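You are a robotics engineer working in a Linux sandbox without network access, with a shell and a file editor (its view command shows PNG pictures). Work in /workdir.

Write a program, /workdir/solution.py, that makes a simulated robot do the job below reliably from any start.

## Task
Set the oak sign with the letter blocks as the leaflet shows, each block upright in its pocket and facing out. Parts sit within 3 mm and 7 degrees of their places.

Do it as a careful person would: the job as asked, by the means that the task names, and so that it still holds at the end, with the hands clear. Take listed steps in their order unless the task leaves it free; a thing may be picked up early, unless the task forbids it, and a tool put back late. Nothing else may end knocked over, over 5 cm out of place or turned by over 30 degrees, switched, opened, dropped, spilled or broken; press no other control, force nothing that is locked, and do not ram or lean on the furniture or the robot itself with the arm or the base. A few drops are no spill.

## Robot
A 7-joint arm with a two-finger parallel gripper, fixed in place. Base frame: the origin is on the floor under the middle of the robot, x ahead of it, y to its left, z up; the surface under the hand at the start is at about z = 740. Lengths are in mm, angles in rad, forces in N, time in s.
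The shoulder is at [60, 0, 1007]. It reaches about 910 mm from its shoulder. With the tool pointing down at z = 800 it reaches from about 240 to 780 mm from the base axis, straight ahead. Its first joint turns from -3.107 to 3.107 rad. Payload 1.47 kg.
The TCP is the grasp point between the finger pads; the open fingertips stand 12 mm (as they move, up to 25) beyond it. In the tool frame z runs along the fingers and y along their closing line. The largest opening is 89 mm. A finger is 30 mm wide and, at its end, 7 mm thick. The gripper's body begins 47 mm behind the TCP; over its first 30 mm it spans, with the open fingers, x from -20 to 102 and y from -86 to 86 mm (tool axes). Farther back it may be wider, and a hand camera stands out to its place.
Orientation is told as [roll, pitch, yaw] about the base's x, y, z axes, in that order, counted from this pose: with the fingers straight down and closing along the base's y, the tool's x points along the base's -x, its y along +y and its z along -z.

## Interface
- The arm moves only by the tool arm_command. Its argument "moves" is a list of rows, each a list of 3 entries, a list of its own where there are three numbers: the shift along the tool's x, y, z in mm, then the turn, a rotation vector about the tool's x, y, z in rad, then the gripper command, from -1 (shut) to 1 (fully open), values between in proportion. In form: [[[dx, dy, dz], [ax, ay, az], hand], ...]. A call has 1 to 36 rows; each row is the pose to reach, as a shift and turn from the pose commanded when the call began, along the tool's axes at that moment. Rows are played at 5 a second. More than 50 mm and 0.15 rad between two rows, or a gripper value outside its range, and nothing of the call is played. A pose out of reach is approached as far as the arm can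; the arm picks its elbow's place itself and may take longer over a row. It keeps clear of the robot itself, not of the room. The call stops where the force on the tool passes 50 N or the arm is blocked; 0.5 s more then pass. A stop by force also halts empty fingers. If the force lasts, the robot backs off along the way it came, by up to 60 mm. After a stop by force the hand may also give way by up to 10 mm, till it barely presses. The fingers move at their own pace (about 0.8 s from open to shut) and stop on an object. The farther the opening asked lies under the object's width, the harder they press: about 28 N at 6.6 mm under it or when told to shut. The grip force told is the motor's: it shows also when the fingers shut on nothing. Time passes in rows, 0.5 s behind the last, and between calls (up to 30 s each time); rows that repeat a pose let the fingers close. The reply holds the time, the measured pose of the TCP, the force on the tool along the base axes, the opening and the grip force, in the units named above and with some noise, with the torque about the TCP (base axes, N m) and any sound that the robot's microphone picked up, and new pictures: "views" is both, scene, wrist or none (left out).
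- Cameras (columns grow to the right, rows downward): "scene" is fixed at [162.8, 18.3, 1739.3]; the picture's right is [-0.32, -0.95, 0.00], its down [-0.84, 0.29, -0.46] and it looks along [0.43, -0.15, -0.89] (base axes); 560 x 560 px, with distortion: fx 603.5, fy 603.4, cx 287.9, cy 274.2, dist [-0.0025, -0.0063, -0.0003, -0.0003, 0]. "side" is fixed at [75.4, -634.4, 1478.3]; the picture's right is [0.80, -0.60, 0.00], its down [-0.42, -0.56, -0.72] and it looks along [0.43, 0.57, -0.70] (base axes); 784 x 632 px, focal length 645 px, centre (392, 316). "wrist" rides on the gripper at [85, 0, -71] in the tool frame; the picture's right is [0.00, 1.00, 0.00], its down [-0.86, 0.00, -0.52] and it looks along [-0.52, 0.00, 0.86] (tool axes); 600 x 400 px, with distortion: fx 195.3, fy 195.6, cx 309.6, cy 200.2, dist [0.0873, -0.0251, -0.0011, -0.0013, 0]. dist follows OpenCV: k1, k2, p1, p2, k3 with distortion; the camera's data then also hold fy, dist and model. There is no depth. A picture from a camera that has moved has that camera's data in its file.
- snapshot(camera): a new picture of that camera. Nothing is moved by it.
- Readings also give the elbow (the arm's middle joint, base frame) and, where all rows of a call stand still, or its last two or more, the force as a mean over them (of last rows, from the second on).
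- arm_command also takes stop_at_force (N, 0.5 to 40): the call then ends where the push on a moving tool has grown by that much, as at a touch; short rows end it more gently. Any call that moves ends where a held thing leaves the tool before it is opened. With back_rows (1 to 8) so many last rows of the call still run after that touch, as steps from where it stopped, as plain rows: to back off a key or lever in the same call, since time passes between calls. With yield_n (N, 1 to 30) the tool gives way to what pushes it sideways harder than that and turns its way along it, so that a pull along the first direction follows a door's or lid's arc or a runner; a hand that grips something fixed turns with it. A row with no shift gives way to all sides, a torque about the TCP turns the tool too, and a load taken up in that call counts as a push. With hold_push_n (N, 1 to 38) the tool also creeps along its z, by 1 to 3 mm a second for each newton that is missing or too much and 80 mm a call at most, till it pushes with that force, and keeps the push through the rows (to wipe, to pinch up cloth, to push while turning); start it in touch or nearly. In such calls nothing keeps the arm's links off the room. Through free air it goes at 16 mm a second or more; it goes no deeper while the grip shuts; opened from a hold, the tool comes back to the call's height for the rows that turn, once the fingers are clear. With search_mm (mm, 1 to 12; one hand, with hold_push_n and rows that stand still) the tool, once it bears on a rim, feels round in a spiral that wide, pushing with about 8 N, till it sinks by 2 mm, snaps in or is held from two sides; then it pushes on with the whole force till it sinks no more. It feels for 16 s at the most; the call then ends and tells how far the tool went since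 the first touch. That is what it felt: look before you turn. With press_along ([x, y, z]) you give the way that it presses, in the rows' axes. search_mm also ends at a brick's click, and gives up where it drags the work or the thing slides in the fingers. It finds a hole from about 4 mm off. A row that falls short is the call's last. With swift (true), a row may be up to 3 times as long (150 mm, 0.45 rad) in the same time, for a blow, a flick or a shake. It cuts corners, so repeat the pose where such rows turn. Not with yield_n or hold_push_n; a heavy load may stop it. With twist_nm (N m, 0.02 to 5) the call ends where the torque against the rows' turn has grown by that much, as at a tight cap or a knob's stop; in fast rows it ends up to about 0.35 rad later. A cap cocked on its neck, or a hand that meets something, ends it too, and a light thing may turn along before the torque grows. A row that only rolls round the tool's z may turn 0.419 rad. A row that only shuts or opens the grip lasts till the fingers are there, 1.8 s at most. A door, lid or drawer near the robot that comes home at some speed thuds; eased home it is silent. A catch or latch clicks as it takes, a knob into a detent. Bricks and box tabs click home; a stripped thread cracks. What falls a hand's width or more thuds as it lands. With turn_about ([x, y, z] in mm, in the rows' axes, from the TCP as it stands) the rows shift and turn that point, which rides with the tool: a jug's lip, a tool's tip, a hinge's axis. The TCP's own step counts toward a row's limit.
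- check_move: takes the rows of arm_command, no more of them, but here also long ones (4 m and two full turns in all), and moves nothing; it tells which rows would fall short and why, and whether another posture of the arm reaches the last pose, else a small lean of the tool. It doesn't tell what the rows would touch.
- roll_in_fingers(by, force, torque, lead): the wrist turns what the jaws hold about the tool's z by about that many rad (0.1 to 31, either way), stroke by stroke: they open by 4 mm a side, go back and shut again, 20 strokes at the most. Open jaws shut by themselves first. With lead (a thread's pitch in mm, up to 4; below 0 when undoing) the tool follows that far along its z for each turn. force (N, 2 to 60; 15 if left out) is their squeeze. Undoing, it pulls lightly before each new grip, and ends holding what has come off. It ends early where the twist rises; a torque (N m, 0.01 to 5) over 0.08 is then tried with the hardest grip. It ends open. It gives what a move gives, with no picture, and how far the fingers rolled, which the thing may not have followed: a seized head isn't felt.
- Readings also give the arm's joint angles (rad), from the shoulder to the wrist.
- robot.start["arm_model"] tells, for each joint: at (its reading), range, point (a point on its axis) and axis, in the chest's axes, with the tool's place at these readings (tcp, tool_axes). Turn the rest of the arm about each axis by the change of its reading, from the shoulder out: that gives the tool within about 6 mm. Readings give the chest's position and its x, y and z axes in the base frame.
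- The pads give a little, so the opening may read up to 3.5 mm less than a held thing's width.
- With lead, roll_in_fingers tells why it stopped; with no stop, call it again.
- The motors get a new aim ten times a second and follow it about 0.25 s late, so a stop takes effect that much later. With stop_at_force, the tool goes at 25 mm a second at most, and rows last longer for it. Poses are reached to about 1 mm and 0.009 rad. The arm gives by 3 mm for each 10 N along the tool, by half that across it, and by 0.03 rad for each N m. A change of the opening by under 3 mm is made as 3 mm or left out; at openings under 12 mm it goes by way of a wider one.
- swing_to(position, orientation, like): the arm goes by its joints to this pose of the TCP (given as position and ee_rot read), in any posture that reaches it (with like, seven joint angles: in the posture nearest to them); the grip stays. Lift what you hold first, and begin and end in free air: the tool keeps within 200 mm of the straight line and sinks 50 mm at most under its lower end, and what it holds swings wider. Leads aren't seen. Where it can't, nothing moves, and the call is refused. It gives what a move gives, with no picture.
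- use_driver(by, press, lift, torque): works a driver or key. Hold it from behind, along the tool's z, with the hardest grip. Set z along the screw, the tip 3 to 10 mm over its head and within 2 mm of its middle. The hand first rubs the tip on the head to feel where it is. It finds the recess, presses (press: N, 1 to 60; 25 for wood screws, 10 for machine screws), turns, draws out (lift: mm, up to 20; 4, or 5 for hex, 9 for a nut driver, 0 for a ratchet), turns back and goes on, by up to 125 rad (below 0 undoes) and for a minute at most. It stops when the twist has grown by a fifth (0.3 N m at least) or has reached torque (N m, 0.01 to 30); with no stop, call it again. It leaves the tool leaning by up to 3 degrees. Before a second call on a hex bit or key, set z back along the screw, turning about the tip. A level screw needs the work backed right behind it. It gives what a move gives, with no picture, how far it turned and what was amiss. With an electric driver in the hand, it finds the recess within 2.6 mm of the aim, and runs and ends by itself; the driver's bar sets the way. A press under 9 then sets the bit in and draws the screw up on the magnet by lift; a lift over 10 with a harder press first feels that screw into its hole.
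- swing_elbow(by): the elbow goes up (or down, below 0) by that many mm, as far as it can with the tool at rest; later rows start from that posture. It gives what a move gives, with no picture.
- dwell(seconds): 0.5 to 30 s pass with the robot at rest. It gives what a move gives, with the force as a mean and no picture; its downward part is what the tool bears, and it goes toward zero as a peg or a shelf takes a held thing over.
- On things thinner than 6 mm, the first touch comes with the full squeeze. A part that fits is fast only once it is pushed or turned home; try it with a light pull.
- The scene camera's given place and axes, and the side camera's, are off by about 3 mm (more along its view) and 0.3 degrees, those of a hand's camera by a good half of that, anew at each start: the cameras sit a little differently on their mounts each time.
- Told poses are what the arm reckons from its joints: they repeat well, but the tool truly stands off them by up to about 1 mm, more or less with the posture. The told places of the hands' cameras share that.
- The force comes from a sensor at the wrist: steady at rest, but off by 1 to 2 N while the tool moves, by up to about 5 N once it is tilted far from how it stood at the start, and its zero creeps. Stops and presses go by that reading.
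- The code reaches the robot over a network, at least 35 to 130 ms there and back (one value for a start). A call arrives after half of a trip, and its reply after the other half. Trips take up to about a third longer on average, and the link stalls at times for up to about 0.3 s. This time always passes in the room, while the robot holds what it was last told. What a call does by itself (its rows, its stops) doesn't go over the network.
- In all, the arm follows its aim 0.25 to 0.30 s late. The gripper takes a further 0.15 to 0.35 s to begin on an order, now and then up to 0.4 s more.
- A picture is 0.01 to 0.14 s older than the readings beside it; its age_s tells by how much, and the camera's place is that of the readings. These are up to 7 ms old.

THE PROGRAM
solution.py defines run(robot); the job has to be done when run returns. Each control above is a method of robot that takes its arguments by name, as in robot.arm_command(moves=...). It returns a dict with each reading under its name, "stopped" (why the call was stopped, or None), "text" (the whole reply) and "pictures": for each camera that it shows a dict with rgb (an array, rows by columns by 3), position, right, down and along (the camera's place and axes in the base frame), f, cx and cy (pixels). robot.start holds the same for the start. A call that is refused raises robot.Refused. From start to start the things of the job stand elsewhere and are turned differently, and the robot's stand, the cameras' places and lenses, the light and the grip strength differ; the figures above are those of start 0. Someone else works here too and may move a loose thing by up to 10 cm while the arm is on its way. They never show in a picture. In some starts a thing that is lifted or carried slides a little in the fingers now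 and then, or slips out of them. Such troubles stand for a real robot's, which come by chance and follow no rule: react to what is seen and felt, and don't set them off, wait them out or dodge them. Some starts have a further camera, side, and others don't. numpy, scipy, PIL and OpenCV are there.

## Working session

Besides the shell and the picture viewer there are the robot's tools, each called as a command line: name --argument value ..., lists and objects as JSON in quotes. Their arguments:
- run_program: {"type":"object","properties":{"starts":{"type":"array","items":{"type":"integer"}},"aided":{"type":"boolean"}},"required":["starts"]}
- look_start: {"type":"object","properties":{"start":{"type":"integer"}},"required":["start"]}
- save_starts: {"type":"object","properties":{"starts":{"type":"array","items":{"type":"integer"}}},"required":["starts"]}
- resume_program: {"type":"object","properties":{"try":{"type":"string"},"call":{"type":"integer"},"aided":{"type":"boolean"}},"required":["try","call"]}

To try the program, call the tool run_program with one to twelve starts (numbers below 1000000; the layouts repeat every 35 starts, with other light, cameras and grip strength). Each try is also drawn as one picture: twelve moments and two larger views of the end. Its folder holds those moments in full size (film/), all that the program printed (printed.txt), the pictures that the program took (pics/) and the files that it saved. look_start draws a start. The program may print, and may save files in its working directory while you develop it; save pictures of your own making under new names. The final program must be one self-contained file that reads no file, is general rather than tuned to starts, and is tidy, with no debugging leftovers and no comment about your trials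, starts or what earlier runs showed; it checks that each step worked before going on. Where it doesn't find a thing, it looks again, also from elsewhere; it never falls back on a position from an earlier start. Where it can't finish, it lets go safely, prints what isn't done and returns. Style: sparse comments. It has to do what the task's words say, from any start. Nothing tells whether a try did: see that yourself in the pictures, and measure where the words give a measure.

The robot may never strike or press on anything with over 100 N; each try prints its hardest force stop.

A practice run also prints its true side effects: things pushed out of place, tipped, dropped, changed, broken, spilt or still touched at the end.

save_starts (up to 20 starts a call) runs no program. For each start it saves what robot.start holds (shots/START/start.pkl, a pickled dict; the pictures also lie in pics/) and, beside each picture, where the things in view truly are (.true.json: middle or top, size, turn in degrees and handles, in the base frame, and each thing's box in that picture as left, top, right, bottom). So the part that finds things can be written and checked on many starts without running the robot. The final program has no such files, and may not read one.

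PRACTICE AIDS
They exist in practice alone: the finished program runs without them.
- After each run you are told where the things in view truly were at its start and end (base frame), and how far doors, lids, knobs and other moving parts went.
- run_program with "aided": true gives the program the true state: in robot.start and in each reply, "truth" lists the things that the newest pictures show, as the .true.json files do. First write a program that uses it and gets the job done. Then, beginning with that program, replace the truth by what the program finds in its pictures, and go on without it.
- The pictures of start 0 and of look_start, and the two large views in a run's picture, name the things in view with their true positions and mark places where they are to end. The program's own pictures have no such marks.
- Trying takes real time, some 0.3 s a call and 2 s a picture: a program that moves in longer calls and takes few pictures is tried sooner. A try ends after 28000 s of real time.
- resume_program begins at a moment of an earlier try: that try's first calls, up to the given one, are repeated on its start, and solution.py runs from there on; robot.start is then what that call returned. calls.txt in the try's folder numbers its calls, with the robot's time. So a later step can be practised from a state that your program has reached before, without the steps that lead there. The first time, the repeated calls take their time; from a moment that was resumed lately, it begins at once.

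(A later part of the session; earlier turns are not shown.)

```bash
cd /workdir && cat src/f_arm.py src/g_plan.py
```

```text
# ---------------------------------------------------------------- moving

class Surprise(Exception):
    """Things are not as they were believed to be."""


class Arm:
    ROWS_PER_CALL = 24

    def __init__(self, robot):
        self.robot = robot
        self.chain = Chain(robot.start)
        self.reading = robot.start
        self.aim = self.pose
        self.asked_opening = FULL_OPENING

    @property
    def pose(self):
        return tool_pose(self.reading)

    @property
    def joints(self):
        return np.array(self.reading['joint angles'])

    @property
    def opening(self):
        return float(np.clip(self.reading['grip_width'], 0, FULL_OPENING))

    def play(self, poses, **options):
        """Goes through the poses, one to a row. Returns why it stopped early, if it did."""
        grip = 2 * float(self.asked_opening) / FULL_OPENING - 1
        for first in range(0, len(poses), self.ROWS_PER_CALL):
            part = poses[first:first + self.ROWS_PER_CALL]
            steps = [step_between(self.aim, pose).tolist() for pose in part]
            self.reading = self.robot.arm_command(moves=[[s[:3], s[3:], grip] for s in steps], **options)
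            self.aim = self.pose if self.reading['stopped'] or 'hold_push_n' in options else part[-1]
            if self.reading['stopped']:
                break
        return self.reading['stopped']

    def follow(self, corners, mm=35.0, **options):
        poses = []
        for a, b in zip([self.aim] + list(corners), corners):
            poses += line(a, b, mm)
        return self.play(poses, **options)

    def set_opening(self, opening):
        self.asked_opening = opening
        self.play([self.aim])

    def swing(self, pose):
        """Goes by the joints to the elbow-up posture of a pose; False if it can't."""
        angles = Rotation.from_matrix(pose[:3, :3] @ TOOL_DOWN).as_euler('xyz')
        try:
            self.reading = self.robot.swing_to(position=pose[:3, 3].tolist(), orientation=angles.tolist(),
                                               like=self.chain.solve(pose)[0][0].tolist())
        except self.robot.Refused:
            return False
        self.aim = self.pose if self.reading['stopped'] else pose
        return not self.reading['stopped']


# ---------------------------------------------------------------- planning

Grasp = namedtuple('Grasp', 'tool width opening cost')  # tool: the tool's pose in the block's frame

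HOVER = 50.0
CARRY = 62.0
TUCKED = np.array([-0.2, 0, 1.8, 0, 1.3])  # joints 2 to 6 with the hand drawn in and up
RELEASE_GAP = 8.0
TILTS = np.radians(np.arange(-70, 71, 10))
SQUARE = [(0, 0)]
SWUNG = [(swing, 0) for swing in (-0.45, -0.3, -0.15, 0.15, 0.3, 0.45)]
LEANT = list(itertools.product((-0.3, 0, 0.3), (-0.35, -0.18, 0.18, 0.35)))


class Block:
    def __init__(self, pose):
        self.pose = pose
        self.matches = None  # how well its glyph matches each tile, once read
        self.back_seen = False
        self.examined = False  # nothing more is to be seen of it where it stands
        self.doubted = False
        self.pocket = None
        self.moves = 0

    @property
    def box(self):
        return self.pose, BLOCK


def raised(poses, by):
    return shift(z=by) @ poses


def hover_for(tools):
    """Poses above and behind grasps, from which the fingers slide straight on to the block."""
    tools = np.array(tools)
    way, closing = Z - 0.7 * tools[..., :3, 2], tools[..., :3, 1]
    tools[..., :3, 3] += HOVER * unit(way - closing * (way * closing).sum(-1, keepdims=True))
    return tools


def squared(tool):
    """A tool pose in a block's frame, after the fingers have turned the block square and centred it."""
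    closing = tool[:3, 1]
    axis = np.abs(closing).argmax()
    square = np.eye(3)[axis] * np.sign(closing[axis])
    tool = turn(unit(np.cross(closing, square)) * np.arccos(min(closing @ square, 1))) @ tool
    tool[axis, 3] = 0
    return tool


def grasps_of(pose):
    """Ways to take a block squarely by two opposite faces, with the fingertips above its lowest point."""
    pad = np.array([[x, 0, -z] for x in np.linspace(-14, 14, 15) for z in np.linspace(1, 29, 15)])
    floor, found = pose[2, 3] - half_height(pose) + 3.5, []
    for axis, sense in itertools.product(range(3), (1, -1)):
        if abs(pose[2, axis]) > 0.75:
            continue
        closing = pose[:3, axis] * sense
        down = unit(closing * closing[2] - Z)
        square = frame(pose[:3, 3], np.cross(closing, down), down)
        (length, _, top), width = np.abs(square[:3, :3].T @ pose[:3, :3]) @ BLOCK, 2 * BLOCK[axis]
        offsets = (0,) if abs(pose[2, 2]) > 0.99 else (0, length - 11, 11 - length)
        for tilt, offset, sink, depth in itertools.product(TILTS, offsets, (0, 9, 17), (18, 12, 6, 0)):
            if abs(tilt) < 0.2 and sink != 9:
                continue
            tips = square @ shift(offset, 0, sink - top) @ turn(Y * tilt) @ shift(z=depth)
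            excess = floor - apply(tips, [15 * X, -15 * X])[:, 2].min()
            tips = inv(pose) @ raised(tips, max(excess, 0))
            cover = (np.abs(apply(tips, pad)) < BLOCK).all(1).mean()
            if cover > 0.22 and excess < 7:
                cost = 2 * (1 - cover) + abs(tilt) + abs(closing[2]) + 0.01 * abs(offset)
                found.append(Grasp(tips @ shift(z=-fingertip(width)), width, width + 14, cost))
    return found


def slanted(pose, grasps, slants):
    """Grasps that are swung round the vertical and leant over, so that the closing fingers turn the block."""
    found = []
    for grasp, (swing, lean) in itertools.product(grasps, slants):
        if grasp.width < 20 or (abs(swing) < 0.2 and not lean):
            pads, up = shift(*apply(grasp.tool, 12 * Z)), pose[2, :3]
            tool = pads @ turn(up * swing) @ turn(np.cross(up, grasp.tool[:3, 1]) * lean) @ inv(pads) @ grasp.tool
            found.append(Grasp(tool, grasp.width, grasp.opening + 30 * abs(swing) + 25 * abs(lean),
                               grasp.cost + 3 * abs(swing) + 5 * abs(lean)))
    return found


def viewpoints(target, azimuths, elevations, distances, pitches=(-0.35, 0.0, 0.3)):
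    """Tool poses from which the wrist camera has a point in view."""
    mounts = [turn(Z * roll) @ turn(X * pitch) @ inv(CAMERA_IN_TOOL)
              for roll in np.arange(8) * np.pi / 4 for pitch in pitches]
    cameras = []
    for azimuth, elevation, distance in itertools.product(azimuths, elevations, distances):
        out = (turn(Z * azimuth) @ turn(-Y * elevation))[:3, 0]
        cameras.append(frame(target + distance * out, np.cross(Z, out), -out))
    tools = (np.array(cameras)[:, None] @ np.array(mounts)).reshape(-1, 4, 4)
    return tools[tools[:, 2, 2] < -0.3]


class World:
    """What is known of the things on the table, and which moves are free among them."""

    def __init__(self, chain):
        self.chain = chain
        self.sign = self.leaflet = self.wall = self.table_cells = None
        self.table = TABLE_Z
        self.blocks = []

    def seated(self):
        return [block for block in self.blocks if block.pocket is not None]

    def empty_pockets(self):
        return sorted(set(range(len(POCKETS))) - {block.pocket for block in self.seated()})

    def move_sign(self, pose):
        self.sign = pose
        for block in self.seated():
            block.pose = pose @ seat(block.pocket)

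    def block_boxes(self, but=None):
        return [block.box for block in self.blocks if block is not but]

    def solid(self, but=None):
        return placed(self.sign, OAK) + placed(self.leaflet, LEAFLET) + placed(self.wall, WALL) + self.block_boxes(but)

    def dark(self, but=None):
        return placed(self.sign, LEDGE) + placed(self.leaflet, LEAFLET) + self.block_boxes(but)

    def table_box(self, extra=0.0):
        return span((-2e3, 2e3), (-2e3, 2e3), (0, self.table + extra))

    def obstacles(self, but=None):
        return (placed(self.sign, OAK + PLATE) + grown(placed(self.leaflet, LEAFLET), 3) + grown(placed(self.wall, WALL), 8)
                + [self.table_box()] + self.block_boxes(but))

    def reachable_cells(self):
        return (ndimage.binary_erosion(self.table_cells, iterations=2)
                & (np.linalg.norm((GROUND - self.chain.shoulder)[..., :2], axis=-1) < 950)
                & (apply(inv(self.wall), GROUND)[..., 1] < -10))

    def on_table(self, pose):
        return np.abs(pose[2, :3]).max() > 0.998 and abs(pose[2, 3] - half_height(pose) - self.table) < 4

    def room(self, tools, parts, boxes, least):
        """For each tool pose, the gap that it leaves (-inf if too small or out of reach) and its joints."""
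        tools = np.asarray(tools).reshape(-1, 4, 4)
        gaps, joints = clearance(tools, parts, boxes), np.zeros((len(tools), 7))
        free = gaps >= least
        if free.any():
            joints[free], reached = self.chain.solve(tools[free])
            free[free] = reached & (np.abs(joints[free, 6]) < 2.75) & (self.chain.clearance(joints[free], boxes) > 8)
        return np.where(free, gaps, -np.inf), joints

    def free_grasps(self, block, slants=SQUARE):
        grasps, boxes, free = slanted(block.pose, grasps_of(block.pose), slants), self.obstacles(block), []
        for width, opening in sorted({(g.width, g.opening) for g in grasps}):
            group = [g for g in grasps if (g.width, g.opening) == (width, opening)]
            tools = block.pose @ np.array([g.tool for g in group])
            parts, hovers = hand(opening) + hand_front(width), hover_for(tools)
            gaps, low = self.room(tools, parts, boxes, 2.5)
            above, high = self.room(hovers, parts, boxes, 4)
            gaps = np.minimum(gaps, clearance((tools + hovers) / 2, parts, boxes))
            ok = (gaps >= 2.5) & (above > 0) & (np.abs(low - high).max(1) < 0.8)
            free += [g._replace(cost=g.cost + 0.15 * max(7 - gap, 0)) for g, gap, good in zip(group, gaps, ok) if good]
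        return sorted(free, key=lambda g: g.cost)

    def sign_top(self):
        return max([self.table + 75] + [b.pose[2, 3] + BLOCK[2] for b in self.seated()])

    def over_pocket(self, pocket):
        goal = self.sign @ seat(pocket)
        return raised(goal, self.sign_top() + 16 + BLOCK[2] - goal[2, 3])

    def beside_pocket(self, pocket, block, grasp):
        """A tool pose that shows the pocket, and the held block against a light ground."""
        tool = self.over_pocket(pocket) @ grasp.tool
        out, back = self.sign[:3, 1] * np.sign(POCKETS[pocket][1, 3]), -unit(tool[:3, 0] * [1, 1, 0])
        tools = [shift(*a * out + b * back) @ tool for a in (42, -35, 0) for b in (35, 0)]
        gaps = self.room(tools, hand(grasp.width) + [(inv(grasp.tool), BLOCK)], self.obstacles(block), 10)[0]
        return tools[np.argmax(gaps > 0)] if gaps.max() > 0 else tool

    def plan_setting(self, block, grasps, pockets):
        """The best grasp and pocket with which a block goes straight into the sign, or None."""
        pockets = [p for p in pockets if clearance([self.sign], [(seat(p), BLOCK)], self.block_boxes(block))[0] > 1]
        options = [(g, p) for g in grasps for p in pockets if abs(g.tool[1, 1]) > 0.995 and g.tool[2, 2] < -0.92]
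        if not options:
            return None
        boxes, parts = self.obstacles(block), hand(2 * BLOCK[1] + RELEASE_GAP) + hand_front(2 * BLOCK[1])
        gaps = self.room([self.sign @ seat(p) @ g.tool for g, p in options], parts, boxes, 2)[0]
        above, joints = self.room([self.over_pocket(p) @ g.tool for g, p in options], parts, boxes, 5)
        twist = np.abs(joints[:, 6] - self.chain.solve([block.pose @ g.tool for g, _ in options])[0][:, 6])
        costs = np.array([g.cost for g, _ in options]) + 0.15 * np.maximum(5 - np.minimum(gaps, above), 0) + 0.02 * twist
        return options[costs.argmin()] if np.isfinite(costs.min()) else None

    def parking_spots(self, block):
        """Places on the table, best first: roomy, far from its edge, within easy reach and not far to go."""
        inside = ndimage.distance_transform_edt(self.table_cells) * CELL
        points, inside = GROUND[inside > 70][::7] + (self.table + 20) * Z, inside[inside > 70][::7]
        room = box_distance(points, self.solid(block))
        reach = np.linalg.norm((points - self.chain.shoulder)[:, :2], axis=1)
        costs = (4 * np.maximum(115 - room, 0) + np.maximum(room - 170, 0) + 2 * np.maximum(150 - inside, 0)
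                 + 2 * np.maximum(np.abs(reach - 500) - 60, 0) + 0.2 * np.linalg.norm(points - block.pose[:3, 3], axis=1))
        costs[room < 45] = np.inf
        for _ in range(5):
            if np.isfinite(costs).any():
                spot = points[costs.argmin()]
                costs[np.linalg.norm(points - spot, axis=1) < 90] = np.inf
                yield spot

    def plan_parking(self, block, grasps, anyhow=False):
        """A grasp and a pose on the bare table that bring a block nearer to standing upright within easy reach."""
        stages = [FLIPS[:1] if block.matches is not None else FLIPS[:2]]
        if anyhow or block.pose[2, 2] < 0.5 or not self.on_table(block.pose):
            stages += [[rest, rest.T] for rest in RESTING[1:]] + [FLIPS[1:2]]
        boxes, spots = self.obstacles(block), list(self.parking_spots(block))
        for rests in stages:
            ways = {}
            for grasp, rest in itertools.product(grasps, rests):
                rest = raised(rest, self.table + half_height(rest))
                tool = rest @ squared(grasp.tool)
                key = tuple(np.round(np.r_[grasp.tool[:3, :3], rest[:3, :3]], 2).ravel() + 0)
                if len(ways) < 24 and key not in ways and tool[2, 2] < -0.3 \
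                        and clearance([tool], hand(grasp.width), [self.table_box()])[0] > 2.5:
                    ways[key] = grasp, rest, tool
            for spot in spots if ways else ():
                outward = np.arctan2(spot[1], spot[0] - self.chain.shoulder[0])
                places = [shift(*spot[:2]) @ turn(Z * (outward + yaw)) for yaw in np.arange(16) * np.pi / 8]
                held, goals, tools = zip(*[(g, at @ rest, at @ tool) for g, rest, tool in ways.values() for at in places])
                goals, tools = np.array(goals), np.array(tools)
                parts = hand(max(g.width for g in held) + 14)
                gaps, joints = self.room(tools, parts, boxes, 2.5)
                for above in (hover_for(tools), raised(tools, CARRY)):
                    gaps = np.minimum(gaps, self.room(above, parts, boxes, 5)[0])
                travel = np.abs(joints - self.chain.solve([block.pose @ g.tool for g in held])[0]).max(1)
                from_robot = turn(-Z * outward) @ goals
                awkward = (np.abs(from_robot[:, 1, 1]) > 0.85) + 0.6 * from_robot[:, 0, 2]  # edge on, or top away
                costs = (np.array([g.cost for g in held]) + 0.15 * np.maximum(7 - gaps, 0)
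                         + 0.1 * travel + 1.5 * (1 + tools[:, 2, 2]) ** 2 + awkward)
                if np.isfinite(costs.min()):
                    return held[costs.argmin()], goals[costs.argmin()]
        return None

    def best_viewpoint(self, tools, costs, points, start, subject):
        """The cheapest tool pose with a free way to it from which nothing hides the points, or None."""
        parts = hand(FULL_OPENING) + hand_front(0)
        gaps, joints = self.room(tools, parts, self.obstacles() + self.headroom(), 10)
        travel = np.abs(joints - self.chain.solve(start)[0]).max(1)
        costs = costs + 0.05 * travel + 0.3 * tools[:, 2, 2] + 0.01 * np.maximum(20 - gaps, 0)
        for tool in tools[np.argsort(costs)[:np.isfinite(costs).sum()]]:
            boxes = self.solid(subject) + grown(placed(tool, hand_front(FULL_OPENING)), 4)
            if not ray_hits((tool @ CAMERA_IN_TOOL)[:3, 3], points, boxes).any() and self.route(start, tool, parts, None):
                return tool
        return None

    def headroom(self):
        """Space kept free in case a block has been put somewhere else."""
        return [self.table_box(2 * BLOCK[2])]

    def route(self, start, goal, parts, but):
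        """Tool poses that rise from start and cross to a place above the goal, no higher than they need."""
        boxes = self.obstacles(but)
        near_sign = placed(self.sign, [span((-235, 235), (-160, 160), (0, self.sign_top() - self.table))])
        tight = min(clearance([start, goal], parts, boxes).min() - 1, 3)
        for tuck, level, pull in itertools.product((0, 0.5, 1), (0, 105, 120, 135, 150, 170, 200, 250, 330), (0, 0.2, 0.5, 1)):
            ends = [self.lifted(pose, level, pull) for pose in (start, goal)]
            (first, last), reached = self.chain.solve(ends)
            if not reached.all():
                continue
            count = int(max(np.abs(last - first).max() / 0.09, apart(*ends)[0] / 28, 24 * tuck)) + 2
            joints = np.linspace(first, last, count)
            joints[:, 1:6] += tuck * np.sin(np.linspace(0, np.pi, count))[:, None] * (TUCKED - joints[:, 1:6])
            across = [ends[0], *self.chain.forward(joints)[0][1:-1], ends[1]]
            if (clearance(across, parts, boxes + self.headroom() + near_sign).min() > 9
                    and self.chain.clearance(joints, boxes).min() > 7
                    and clearance(line(start, ends[0], 10) + line(goal, ends[1], 10), parts, boxes).min() > tight):
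                return across
        return None

    def lifted(self, tool, level, pull):
        """A tool pose raised to a level over the table, and drawn in meanwhile if it is far out."""
        out = (tool[:3, 3] - self.chain.shoulder) * [1, 1, 0]
        way = Z - pull * unit(out) * (np.linalg.norm(out) > 550)
        return shift(*max(self.table + level - tool[2, 3], 0) * way) @ tool
```

```bash
cd /workdir && cat src/h_job.py
```

```text
# ---------------------------------------------------------------- looking

# Survey poses: azimuth from the middle of the work, distance from the shoulder, height and outward tilt.
SURVEY = [(-0.65, 420, 340, 0.6), (-0.5, 600, 340, 0.3), (-0.2, 340, 340, 0.3), (0.0, 480, 340, 0.85),
          (0.2, 340, 340, 0.3), (0.5, 600, 340, 0.3), (0.65, 420, 340, 0.6)]
WIDER_SURVEY = sorted(SURVEY + [(-1.2, 500, 340, 0.5), (-0.9, 620, 340, 0.7), (-0.35, 560, 360, 0.9), (0.0, 600, 340, 0.3),
                                (0.35, 560, 360, 0.9), (0.9, 620, 340, 0.7), (1.2, 500, 340, 0.5)])
SURVEY_OPENING = 15.0
SURE_RATING = 0.75
GOOD_MATCH = 0.9


class Scout:
    """Carries the wrist camera about and keeps the world up to date."""

    def __init__(self, robot):
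        self.robot = robot
        self.arm = Arm(robot)
        self.world = World(self.arm.chain)
        self.mount = np.eye(4)
        self.glyphs = None
        self.held = self.grasp = None
        scene = robot.start['pictures']['scene']
        eye, along = np.array(scene['position']), np.array(scene['along'])
        middle = eye + along * (TABLE_Z - eye[2]) / along[2] - self.arm.chain.shoulder
        self.azimuth = np.arctan2(middle[1], middle[0])

    def check(self, stopped=None):
        if self.held and (self.arm.opening < self.grasp.width - 6 or 'left the tool' in (stopped or '')):
            self.world.blocks.remove(self.held)
            self.held = None
            raise Surprise('a block slipped out of the fingers')
        if stopped:
            raise Surprise(stopped)

    def travel(self, goal, opening=None):
        arm = self.arm
        load = [(inv(self.grasp.tool), BLOCK)] if self.held else []
        across = self.world.route(arm.aim, goal, load + hand_front(arm.opening) + hand(opening or arm.opening), self.held)
        if across is None:
            raise Surprise('no free way')
        self.check(arm.follow(across[:1], 25))
        arm.asked_opening = opening or arm.asked_opening
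        self.check(arm.follow(across[1:]))
        arm.swing(across[-1])
        self.check(arm.reading['stopped'])
        self.check(arm.follow([goal, goal], 25))

    def rise(self):
        """Lifts the hand clear of everything on the table."""
        arm, world = self.arm, self.world
        if arm.aim[2, 3] < world.table + 110:
            arm.follow([hover_for(arm.aim)], 15)
        if world.wall is None:
            arm.follow([world.lifted(arm.aim, 300, 0.4)])

    def look(self):
        if self.held:
            self.held.pose = self.arm.pose @ inv(self.grasp.tool)
        picture = self.robot.snapshot(camera='wrist')['pictures']['wrist']
        return View(picture, placed(self.arm.pose, hand_front(self.arm.opening)), self.mount)

    def look_from(self, tools, costs, points, subject=None):
        """A view of the points from the best of some tool poses; None if none is free."""
        tool = self.world.best_viewpoint(tools, costs, points, self.arm.aim, subject)
        if tool is None:
            return None
        self.travel(tool, FULL_OPENING)
        return self.look()

    def look_around(self, target, distance):
        views = []
        for azimuth in self.azimuth + np.radians([140, 60, -60, -140]):
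            tools = viewpoints(target, azimuth + np.array([0, -0.4, 0.4]), (0.95, 1.15, 1.35), (distance, 1.3 * distance))
            wanted = target + distance * (turn(Z * azimuth) @ turn(-Y * 0.95))[:3, 0]
            costs = np.linalg.norm((tools @ CAMERA_IN_TOOL)[:, :3, 3] - wanted, axis=1) / 200
            views.append(self.look_from(tools, costs, np.zeros((0, 3))))
        return [view for view in views if view]

    def sweep(self, stations):
        poses = [shift(*self.arm.chain.shoulder[:2]) @ turn(Z * (self.azimuth + azimuth))
                 @ shift(out, 0, self.world.table + height) @ turn(-Y * tilt) @ turn(X * np.pi)
                 for azimuth, out, height, tilt in stations]
        if apart(self.arm.aim, poses[-1])[0] < apart(self.arm.aim, poses[0])[0]:
            poses.reverse()
        self.rise()
        if self.world.wall is None:
            self.arm.set_opening(SURVEY_OPENING)
            return [self.look() for pose in poses if self.arm.swing(pose)]
        views = []
        for pose, gap in zip(poses, self.world.room(poses, hand(FULL_OPENING), self.world.obstacles(), 15)[0]):
            if gap > 0:
                self.travel(pose, SURVEY_OPENING)
                views.append(self.look())
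        return views

    def survey(self):
        """Finds the sign, the leaflet and the blocks, looking from more places while any is missing."""
        world = self.world
        for stations in (SURVEY, WIDER_SURVEY):
            views = self.sweep(stations)
            if not self.locate_furniture(views):
                continue
            if self.glyphs is None:
                views += self.look_around(apply(world.sign, 50 * Z), 150)
                self.calibrate(views)
                self.read_leaflet()
            doubtful = self.locate_blocks(views)
            for place in [pose[:3, 3] for pose in doubtful[:2]] + [apply(world.sign, 50 * Z)]:
                if len(world.blocks) < len(POCKETS):
                    views += self.look_around(place, 180)
                    doubtful = self.locate_blocks(views)
            if stations is WIDER_SURVEY:
                world.blocks += [Block(pose) for pose in doubtful[:max(len(POCKETS) - len(world.blocks), 0)]]
            if stations is WIDER_SURVEY or len(world.blocks) >= len(POCKETS):
                return
        raise Surprise('the sign or the leaflet was not found')

    def locate_furniture(self, views):
        world = self.world
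        sign = find_sign(views, world.table, [(seat(block.pocket), BLOCK) for block in world.seated()])
        leaflet = None if sign is None else find_leaflet(views, sign)
        if sign is None or (leaflet is None and world.leaflet is None):
            return False
        world.move_sign(sign)
        world.leaflet = world.leaflet if leaflet is None else leaflet
        world.table_cells = find_table(views, sign, world.leaflet)
        world.wall = find_wall(world.table_cells, world.leaflet)
        return True

    def calibrate(self, views):
        """Finds how the wrist camera sits on its mount, from views all round the sign."""
        world = self.world
        fit = Fit(views, world.sign, sign_edges([], []), (15, 15, 1.5, 0, 0, 0.2), (8, 5, 3, 3, 2, 2, 2), mount=self.mount)
        for view in views:
            alone = Fit([view], fit.pose, sign_edges([], []), SIGN_PLAY, (3, 2), tolerance=1.3)
            if alone.samples > 100 and alone.support < 0.45:
                raise Surprise('the views of the sign disagree')
        self.mount, world.sign, world.table = fit.mount, fit.pose, fit.pose[2, 3]

    def read_leaflet(self):
        world = self.world
        sheet = world.leaflet @ SHEET
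        middle = apply(sheet, 145 * Z)
        corners = apply(sheet, [[x, -15, z] for x in (-180, -90, 0, 90, 180) for z in (55, 240)])
        tools = viewpoints(middle, heading(sheet) - np.pi / 2 + np.array([0, -0.3, 0.3]), (0.5, 0.7, 0.9),
                           (250, 300, 360), (-0.35, -0.2))
        sight = middle - (tools @ CAMERA_IN_TOOL)[:, :3, 3]
        costs = np.linalg.norm(sight, axis=1) / 200 - 2 * unit(sight) @ sheet[:3, 1] + np.abs(tools[:, 2, 1])
        view = self.look_from(tools, costs, corners)
        fit = view and Fit([view], world.leaflet, leaflet_edges, (8, 8, 5, 0, 0, 0.1), (6, 4, 3, 2), tolerance=1.5)
        if not view or fit.support < 0.6:
            raise Surprise('the leaflet could not be read')
        world.leaflet, self.glyphs = fit.pose, read_tiles(view, fit.pose)

    def locate_blocks(self, views):
        """Keeps the known blocks that are still in their places and adds others. Returns doubtful finds."""
        world = self.world
        world.blocks = [block for block in world.blocks if self.confirm(block, views)]
        found = find_blocks(views, world.reachable_cells(), world.table, world.solid(), world.dark())
        world.blocks += [Block(pose) for rating, pose in found if rating >= SURE_RATING]
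        return [pose for rating, pose in found if rating < SURE_RATING]

    def confirm(self, block, views, shifted=False):
        """Whether the views show a block where it is believed to be, or if shifted, near there. Refines its pose."""
        world = self.world
        if block.pocket is not None:
            return oak_showing(views, block.pose, placed(world.sign, OAK), world.block_boxes(block)) < 0.3
        solid = world.solid(block)
        edges, flat = block_edges(solid, world.dark(block)), world.on_table(block.pose)
        fit = Fit(views, block.pose, edges, (1.5, 1.5, 0.7, 0, 0, 0.03) if flat else (1, 1, 1, 0.04, 0.04, 0.04),
                  (4, 3, 2, 2), tolerance=1.3)
        if shifted and flat and fit.support < 0.8:
            wide = Fit(views, block.pose, edges, ON_TABLE, (12, 8, 6, 4, 3, 2), tolerance=1.3)
            fit = wide if wide.support > fit.support + 0.15 and wide.samples > 25 else fit
        if darkness(views, fit.pose, solid) > 0.5:
            there = fit.samples < 15 or fit.support > (0.48 if flat else 0.3)
        else:  # gone, or in glare
            there = fit.samples >= 15 and fit.support > 0.7
        if there:
            block.pose = fit.pose
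        return there

    def recheck(self, block, view):
        """Calls for a survey if a view fails to show a block, unless one has since overruled such a view."""
        if not self.confirm(block, [view], shifted=True) and not block.doubted:
            block.doubted = True
            raise Surprise('a block is not where it was')

    def read(self, block):
        """Looks at a block's faces to read its glyph and learn its front and top."""
        block.examined = True
        sides = [np.eye(4)] if block.back_seen else [np.eye(4), FLIPS[2]]
        for side in sorted(sides, key=lambda flip: (block.pose @ flip)[:3, 1] @ (self.arm.aim - block.pose)[:3, 3]):
            view = self.look_at_face(block, block.pose @ side)
            if view:
                self.recheck(block, view)
                matches = read_face(view, block.pose @ side, self.glyphs)
                if matches is None:
                    block.pose, block.examined, block.back_seen = block.pose @ side @ FLIPS[2], block.back_seen, True
                elif matches.max() > GOOD_MATCH - 0.05 * block.moves:
                    way_up = matches.max(1).argmax()
                    block.pose, block.matches = block.pose @ side @ FLIPS[way_up], matches[way_up]
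                return

    def look_at_face(self, block, side):
        face = face_of(side)
        tools = viewpoints(face[:3, 3], heading(side) + np.arange(12) * np.pi / 6, (0.6, 0.85, 1.1), (135, 170, 220))
        sight = face[:3, 3] - (tools @ CAMERA_IN_TOOL)[:, :3, 3]
        sharpness = 195 * (sight @ face[:3, 1]) / (sight ** 2).sum(1)
        good = sharpness > 0.6
        return self.look_from(tools[good], -sharpness[good], raster(face, (15, 20), 10).reshape(-1, 3), block)


# ---------------------------------------------------------------- the job

MOST_STEPS = 120
MOST_SURVEYS = 16
MOST_MOVES = 6  # of one block


class Job(Scout):
    def pick(self, block, grasp):
        arm = self.arm
        block.moves += 1
        self.travel(hover_for(block.pose @ grasp.tool), grasp.opening)
        self.recheck(block, self.look())
        tool = block.pose @ grasp.tool
        self.check(arm.follow([hover_for(tool), tool], 10, stop_at_force=5))
        self.recheck(block, self.look())
        arm.set_opening(0)
        if not grasp.width - 4 < arm.opening < grasp.opening - 10:
            arm.set_opening(grasp.opening)
            raise Surprise('the fingers missed a block')
        self.held, self.grasp = block, grasp._replace(tool=squared(inv(block.pose) @ arm.pose))
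        block.doubted = False
        self.check(arm.follow([raised(arm.aim, 6), hover_for(arm.aim)], 15))

    def release(self, gap):
        self.held.pose, self.held = self.arm.pose @ inv(self.grasp.tool), None
        self.arm.set_opening(self.grasp.width + gap)
        self.check(self.arm.follow([hover_for(self.arm.aim)], 12))

    def measure_hold(self, view):
        """Corrects the grasp from a view of the held block, which may have slid in the fingers."""
        block, world = self.held, self.world
        fit = Fit([view], block.pose, block_edges(world.solid(block), world.dark(block)), (2, 0.5, 3, 0, 0.01, 0),
                  (12, 8, 5, 3, 2), axes=self.arm.pose)
        if fit.support > 0.75:
            block.pose, self.grasp = fit.pose, self.grasp._replace(tool=inv(fit.pose) @ self.arm.pose)

    def park(self, goal):
        block, arm = self.held, self.arm
        self.travel(raised(goal @ self.grasp.tool, CARRY))
        self.measure_hold(self.look())
        arm.follow([raised(goal @ self.grasp.tool, lift) for lift in (30, -12)], 5, stop_at_force=4)
        self.check()
        self.release(14)
        block.pose, block.examined = shift(*(block.pose - goal)[:2, 3]) @ goal, False
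        self.recheck(block, self.look())

    def set_in(self, pocket):
        block, arm, world = self.held, self.arm, self.world
        self.travel(world.beside_pocket(pocket, block, self.grasp))
        view = self.look()
        fit = Fit([view], world.sign, sign_edges(world.block_boxes(), []), SIGN_PLAY, (5, 3, 2, 2), tolerance=1.3)
        if fit.support < 0.5:
            raise Surprise('the sign is not where it was')
        world.move_sign(fit.pose)
        self.measure_hold(view)
        if not self.insert(world.sign @ seat(pocket) @ self.grasp.tool):
            self.check(arm.follow([raised(arm.aim, 40)], 10))
            raise Surprise('a block would not go into its pocket')
        self.release(RELEASE_GAP)
        block.pose, block.pocket = world.sign @ seat(pocket), pocket
        self.recheck(block, self.look())

    def insert(self, tool):
        """Lowers the held block by touch, feeling for the pocket if it meets the rim. Whether it went home."""
        arm = self.arm
        above = [raised(tool, arm.aim[2, 3] - tool[2, 3]), raised(tool, POCKET_DEPTH + 3)]
        touched = arm.follow(above, 10, stop_at_force=4) or arm.follow([raised(tool, -7)], 2, stop_at_force=4)
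        self.check()
        short, down = arm.pose[2, 3] - tool[2, 3], (-arm.aim[2, :3]).tolist()
        if 2 < short < POCKET_DEPTH + 9:
            feeling = {'search_mm': 3} if short > POCKET_DEPTH - 4 else {}
            arm.play([arm.aim] * 3, hold_push_n=9, press_along=down, **feeling)
            self.check()
        return bool(touched) and arm.pose[2, 3] - tool[2, 3] < POCKET_DEPTH / 2

    def pockets_for(self, block):
        """The empty pockets that show a block's glyph."""
        if block.matches is None:
            return []
        return [i for i in self.world.empty_pockets() if block.matches[i] > block.matches.max() - 0.025]

    def move_on(self, block, slants):
        """Takes a block into the sign, or else to a better place. False if there is no way to."""
        world = self.world
        for pocket in self.pockets_for(block):
            if np.all(np.less(apart(block.pose, world.sign @ seat(pocket)), (3, 0.12))):
                block.pose, block.pocket = world.sign @ seat(pocket), pocket
                return True
        grasps = world.free_grasps(block, slants)
        plan = world.plan_setting(block, grasps, self.pockets_for(block))
        if plan:
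            self.pick(block, plan[0])
            self.set_in(plan[1])
            return True
        plan = world.plan_parking(block, grasps)
        if plan:
            self.pick(block, plan[0])
            self.park(plan[1])
        return bool(plan)

    def put_down(self):
        """Frees the hand: at a roomy place if there is a way to one, else right below."""
        self.held.pose = self.arm.pose @ inv(self.grasp.tool)
        try:
            plan = self.world.plan_parking(self.held, [self.grasp], anyhow=True)
            if plan:
                self.park(plan[1])
        finally:
            if self.held:
                self.arm.follow([raised(self.arm.aim, self.world.table - self.arm.aim[2, 3])], 5, stop_at_force=4)
                self.release(14)

    def advance(self):
        """Reads or moves one block, the front row's first. False if nothing more can be done."""
        loose = sorted((b for b in self.world.blocks if b.pocket is None and b.moves < MOST_MOVES),
                       key=lambda b: apart(b.pose, self.arm.aim)[0])
        unread = [block for block in loose if block.matches is None]
        for block in unread:
            if not block.examined:
                self.read(block)
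                return True
        wanted = sorted((b for b in loose if self.pockets_for(b)), key=lambda b: self.pockets_for(b)[0])
        front = [block for block in wanted if self.pockets_for(block)[0] < ROWS[0]]
        if len(wanted) >= len(self.world.empty_pockets()):
            unread = []
        return any(self.move_on(block, slants)
                   for slants in (SQUARE, SWUNG, LEANT) for block in front + unread + wanted[len(front):])

    def work(self):
        """Goes on until a fresh survey finds nothing more to do. Whether it ended with such a survey."""
        surveys, stale, fresh = 0, True, False
        for step in range(MOST_STEPS + 2):
            try:
                if self.held:
                    self.put_down()
                elif step >= MOST_STEPS or (stale and surveys == MOST_SURVEYS):
                    self.rise()
                    return False
                elif stale:
                    surveys += 1
                    self.survey()
                    stale, fresh = False, True
                elif self.advance():
                    fresh = False
                elif fresh:
                    return True
                else:
                    stale = True
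            except (Surprise, self.robot.Refused) as surprise:
                print('Looking again:', surprise)
                stale = True
        return False


def run(robot):
    job = Job(robot)
    if not job.work():
        print('Not done: the last look at the sign.')
    for pocket in job.world.empty_pockets():
        row, place = ('front', pocket) if pocket < ROWS[0] else ('back', pocket - ROWS[0])
        print(f'Not done: pocket {place + 1} from the left in the {row} row lacks its block.')
```

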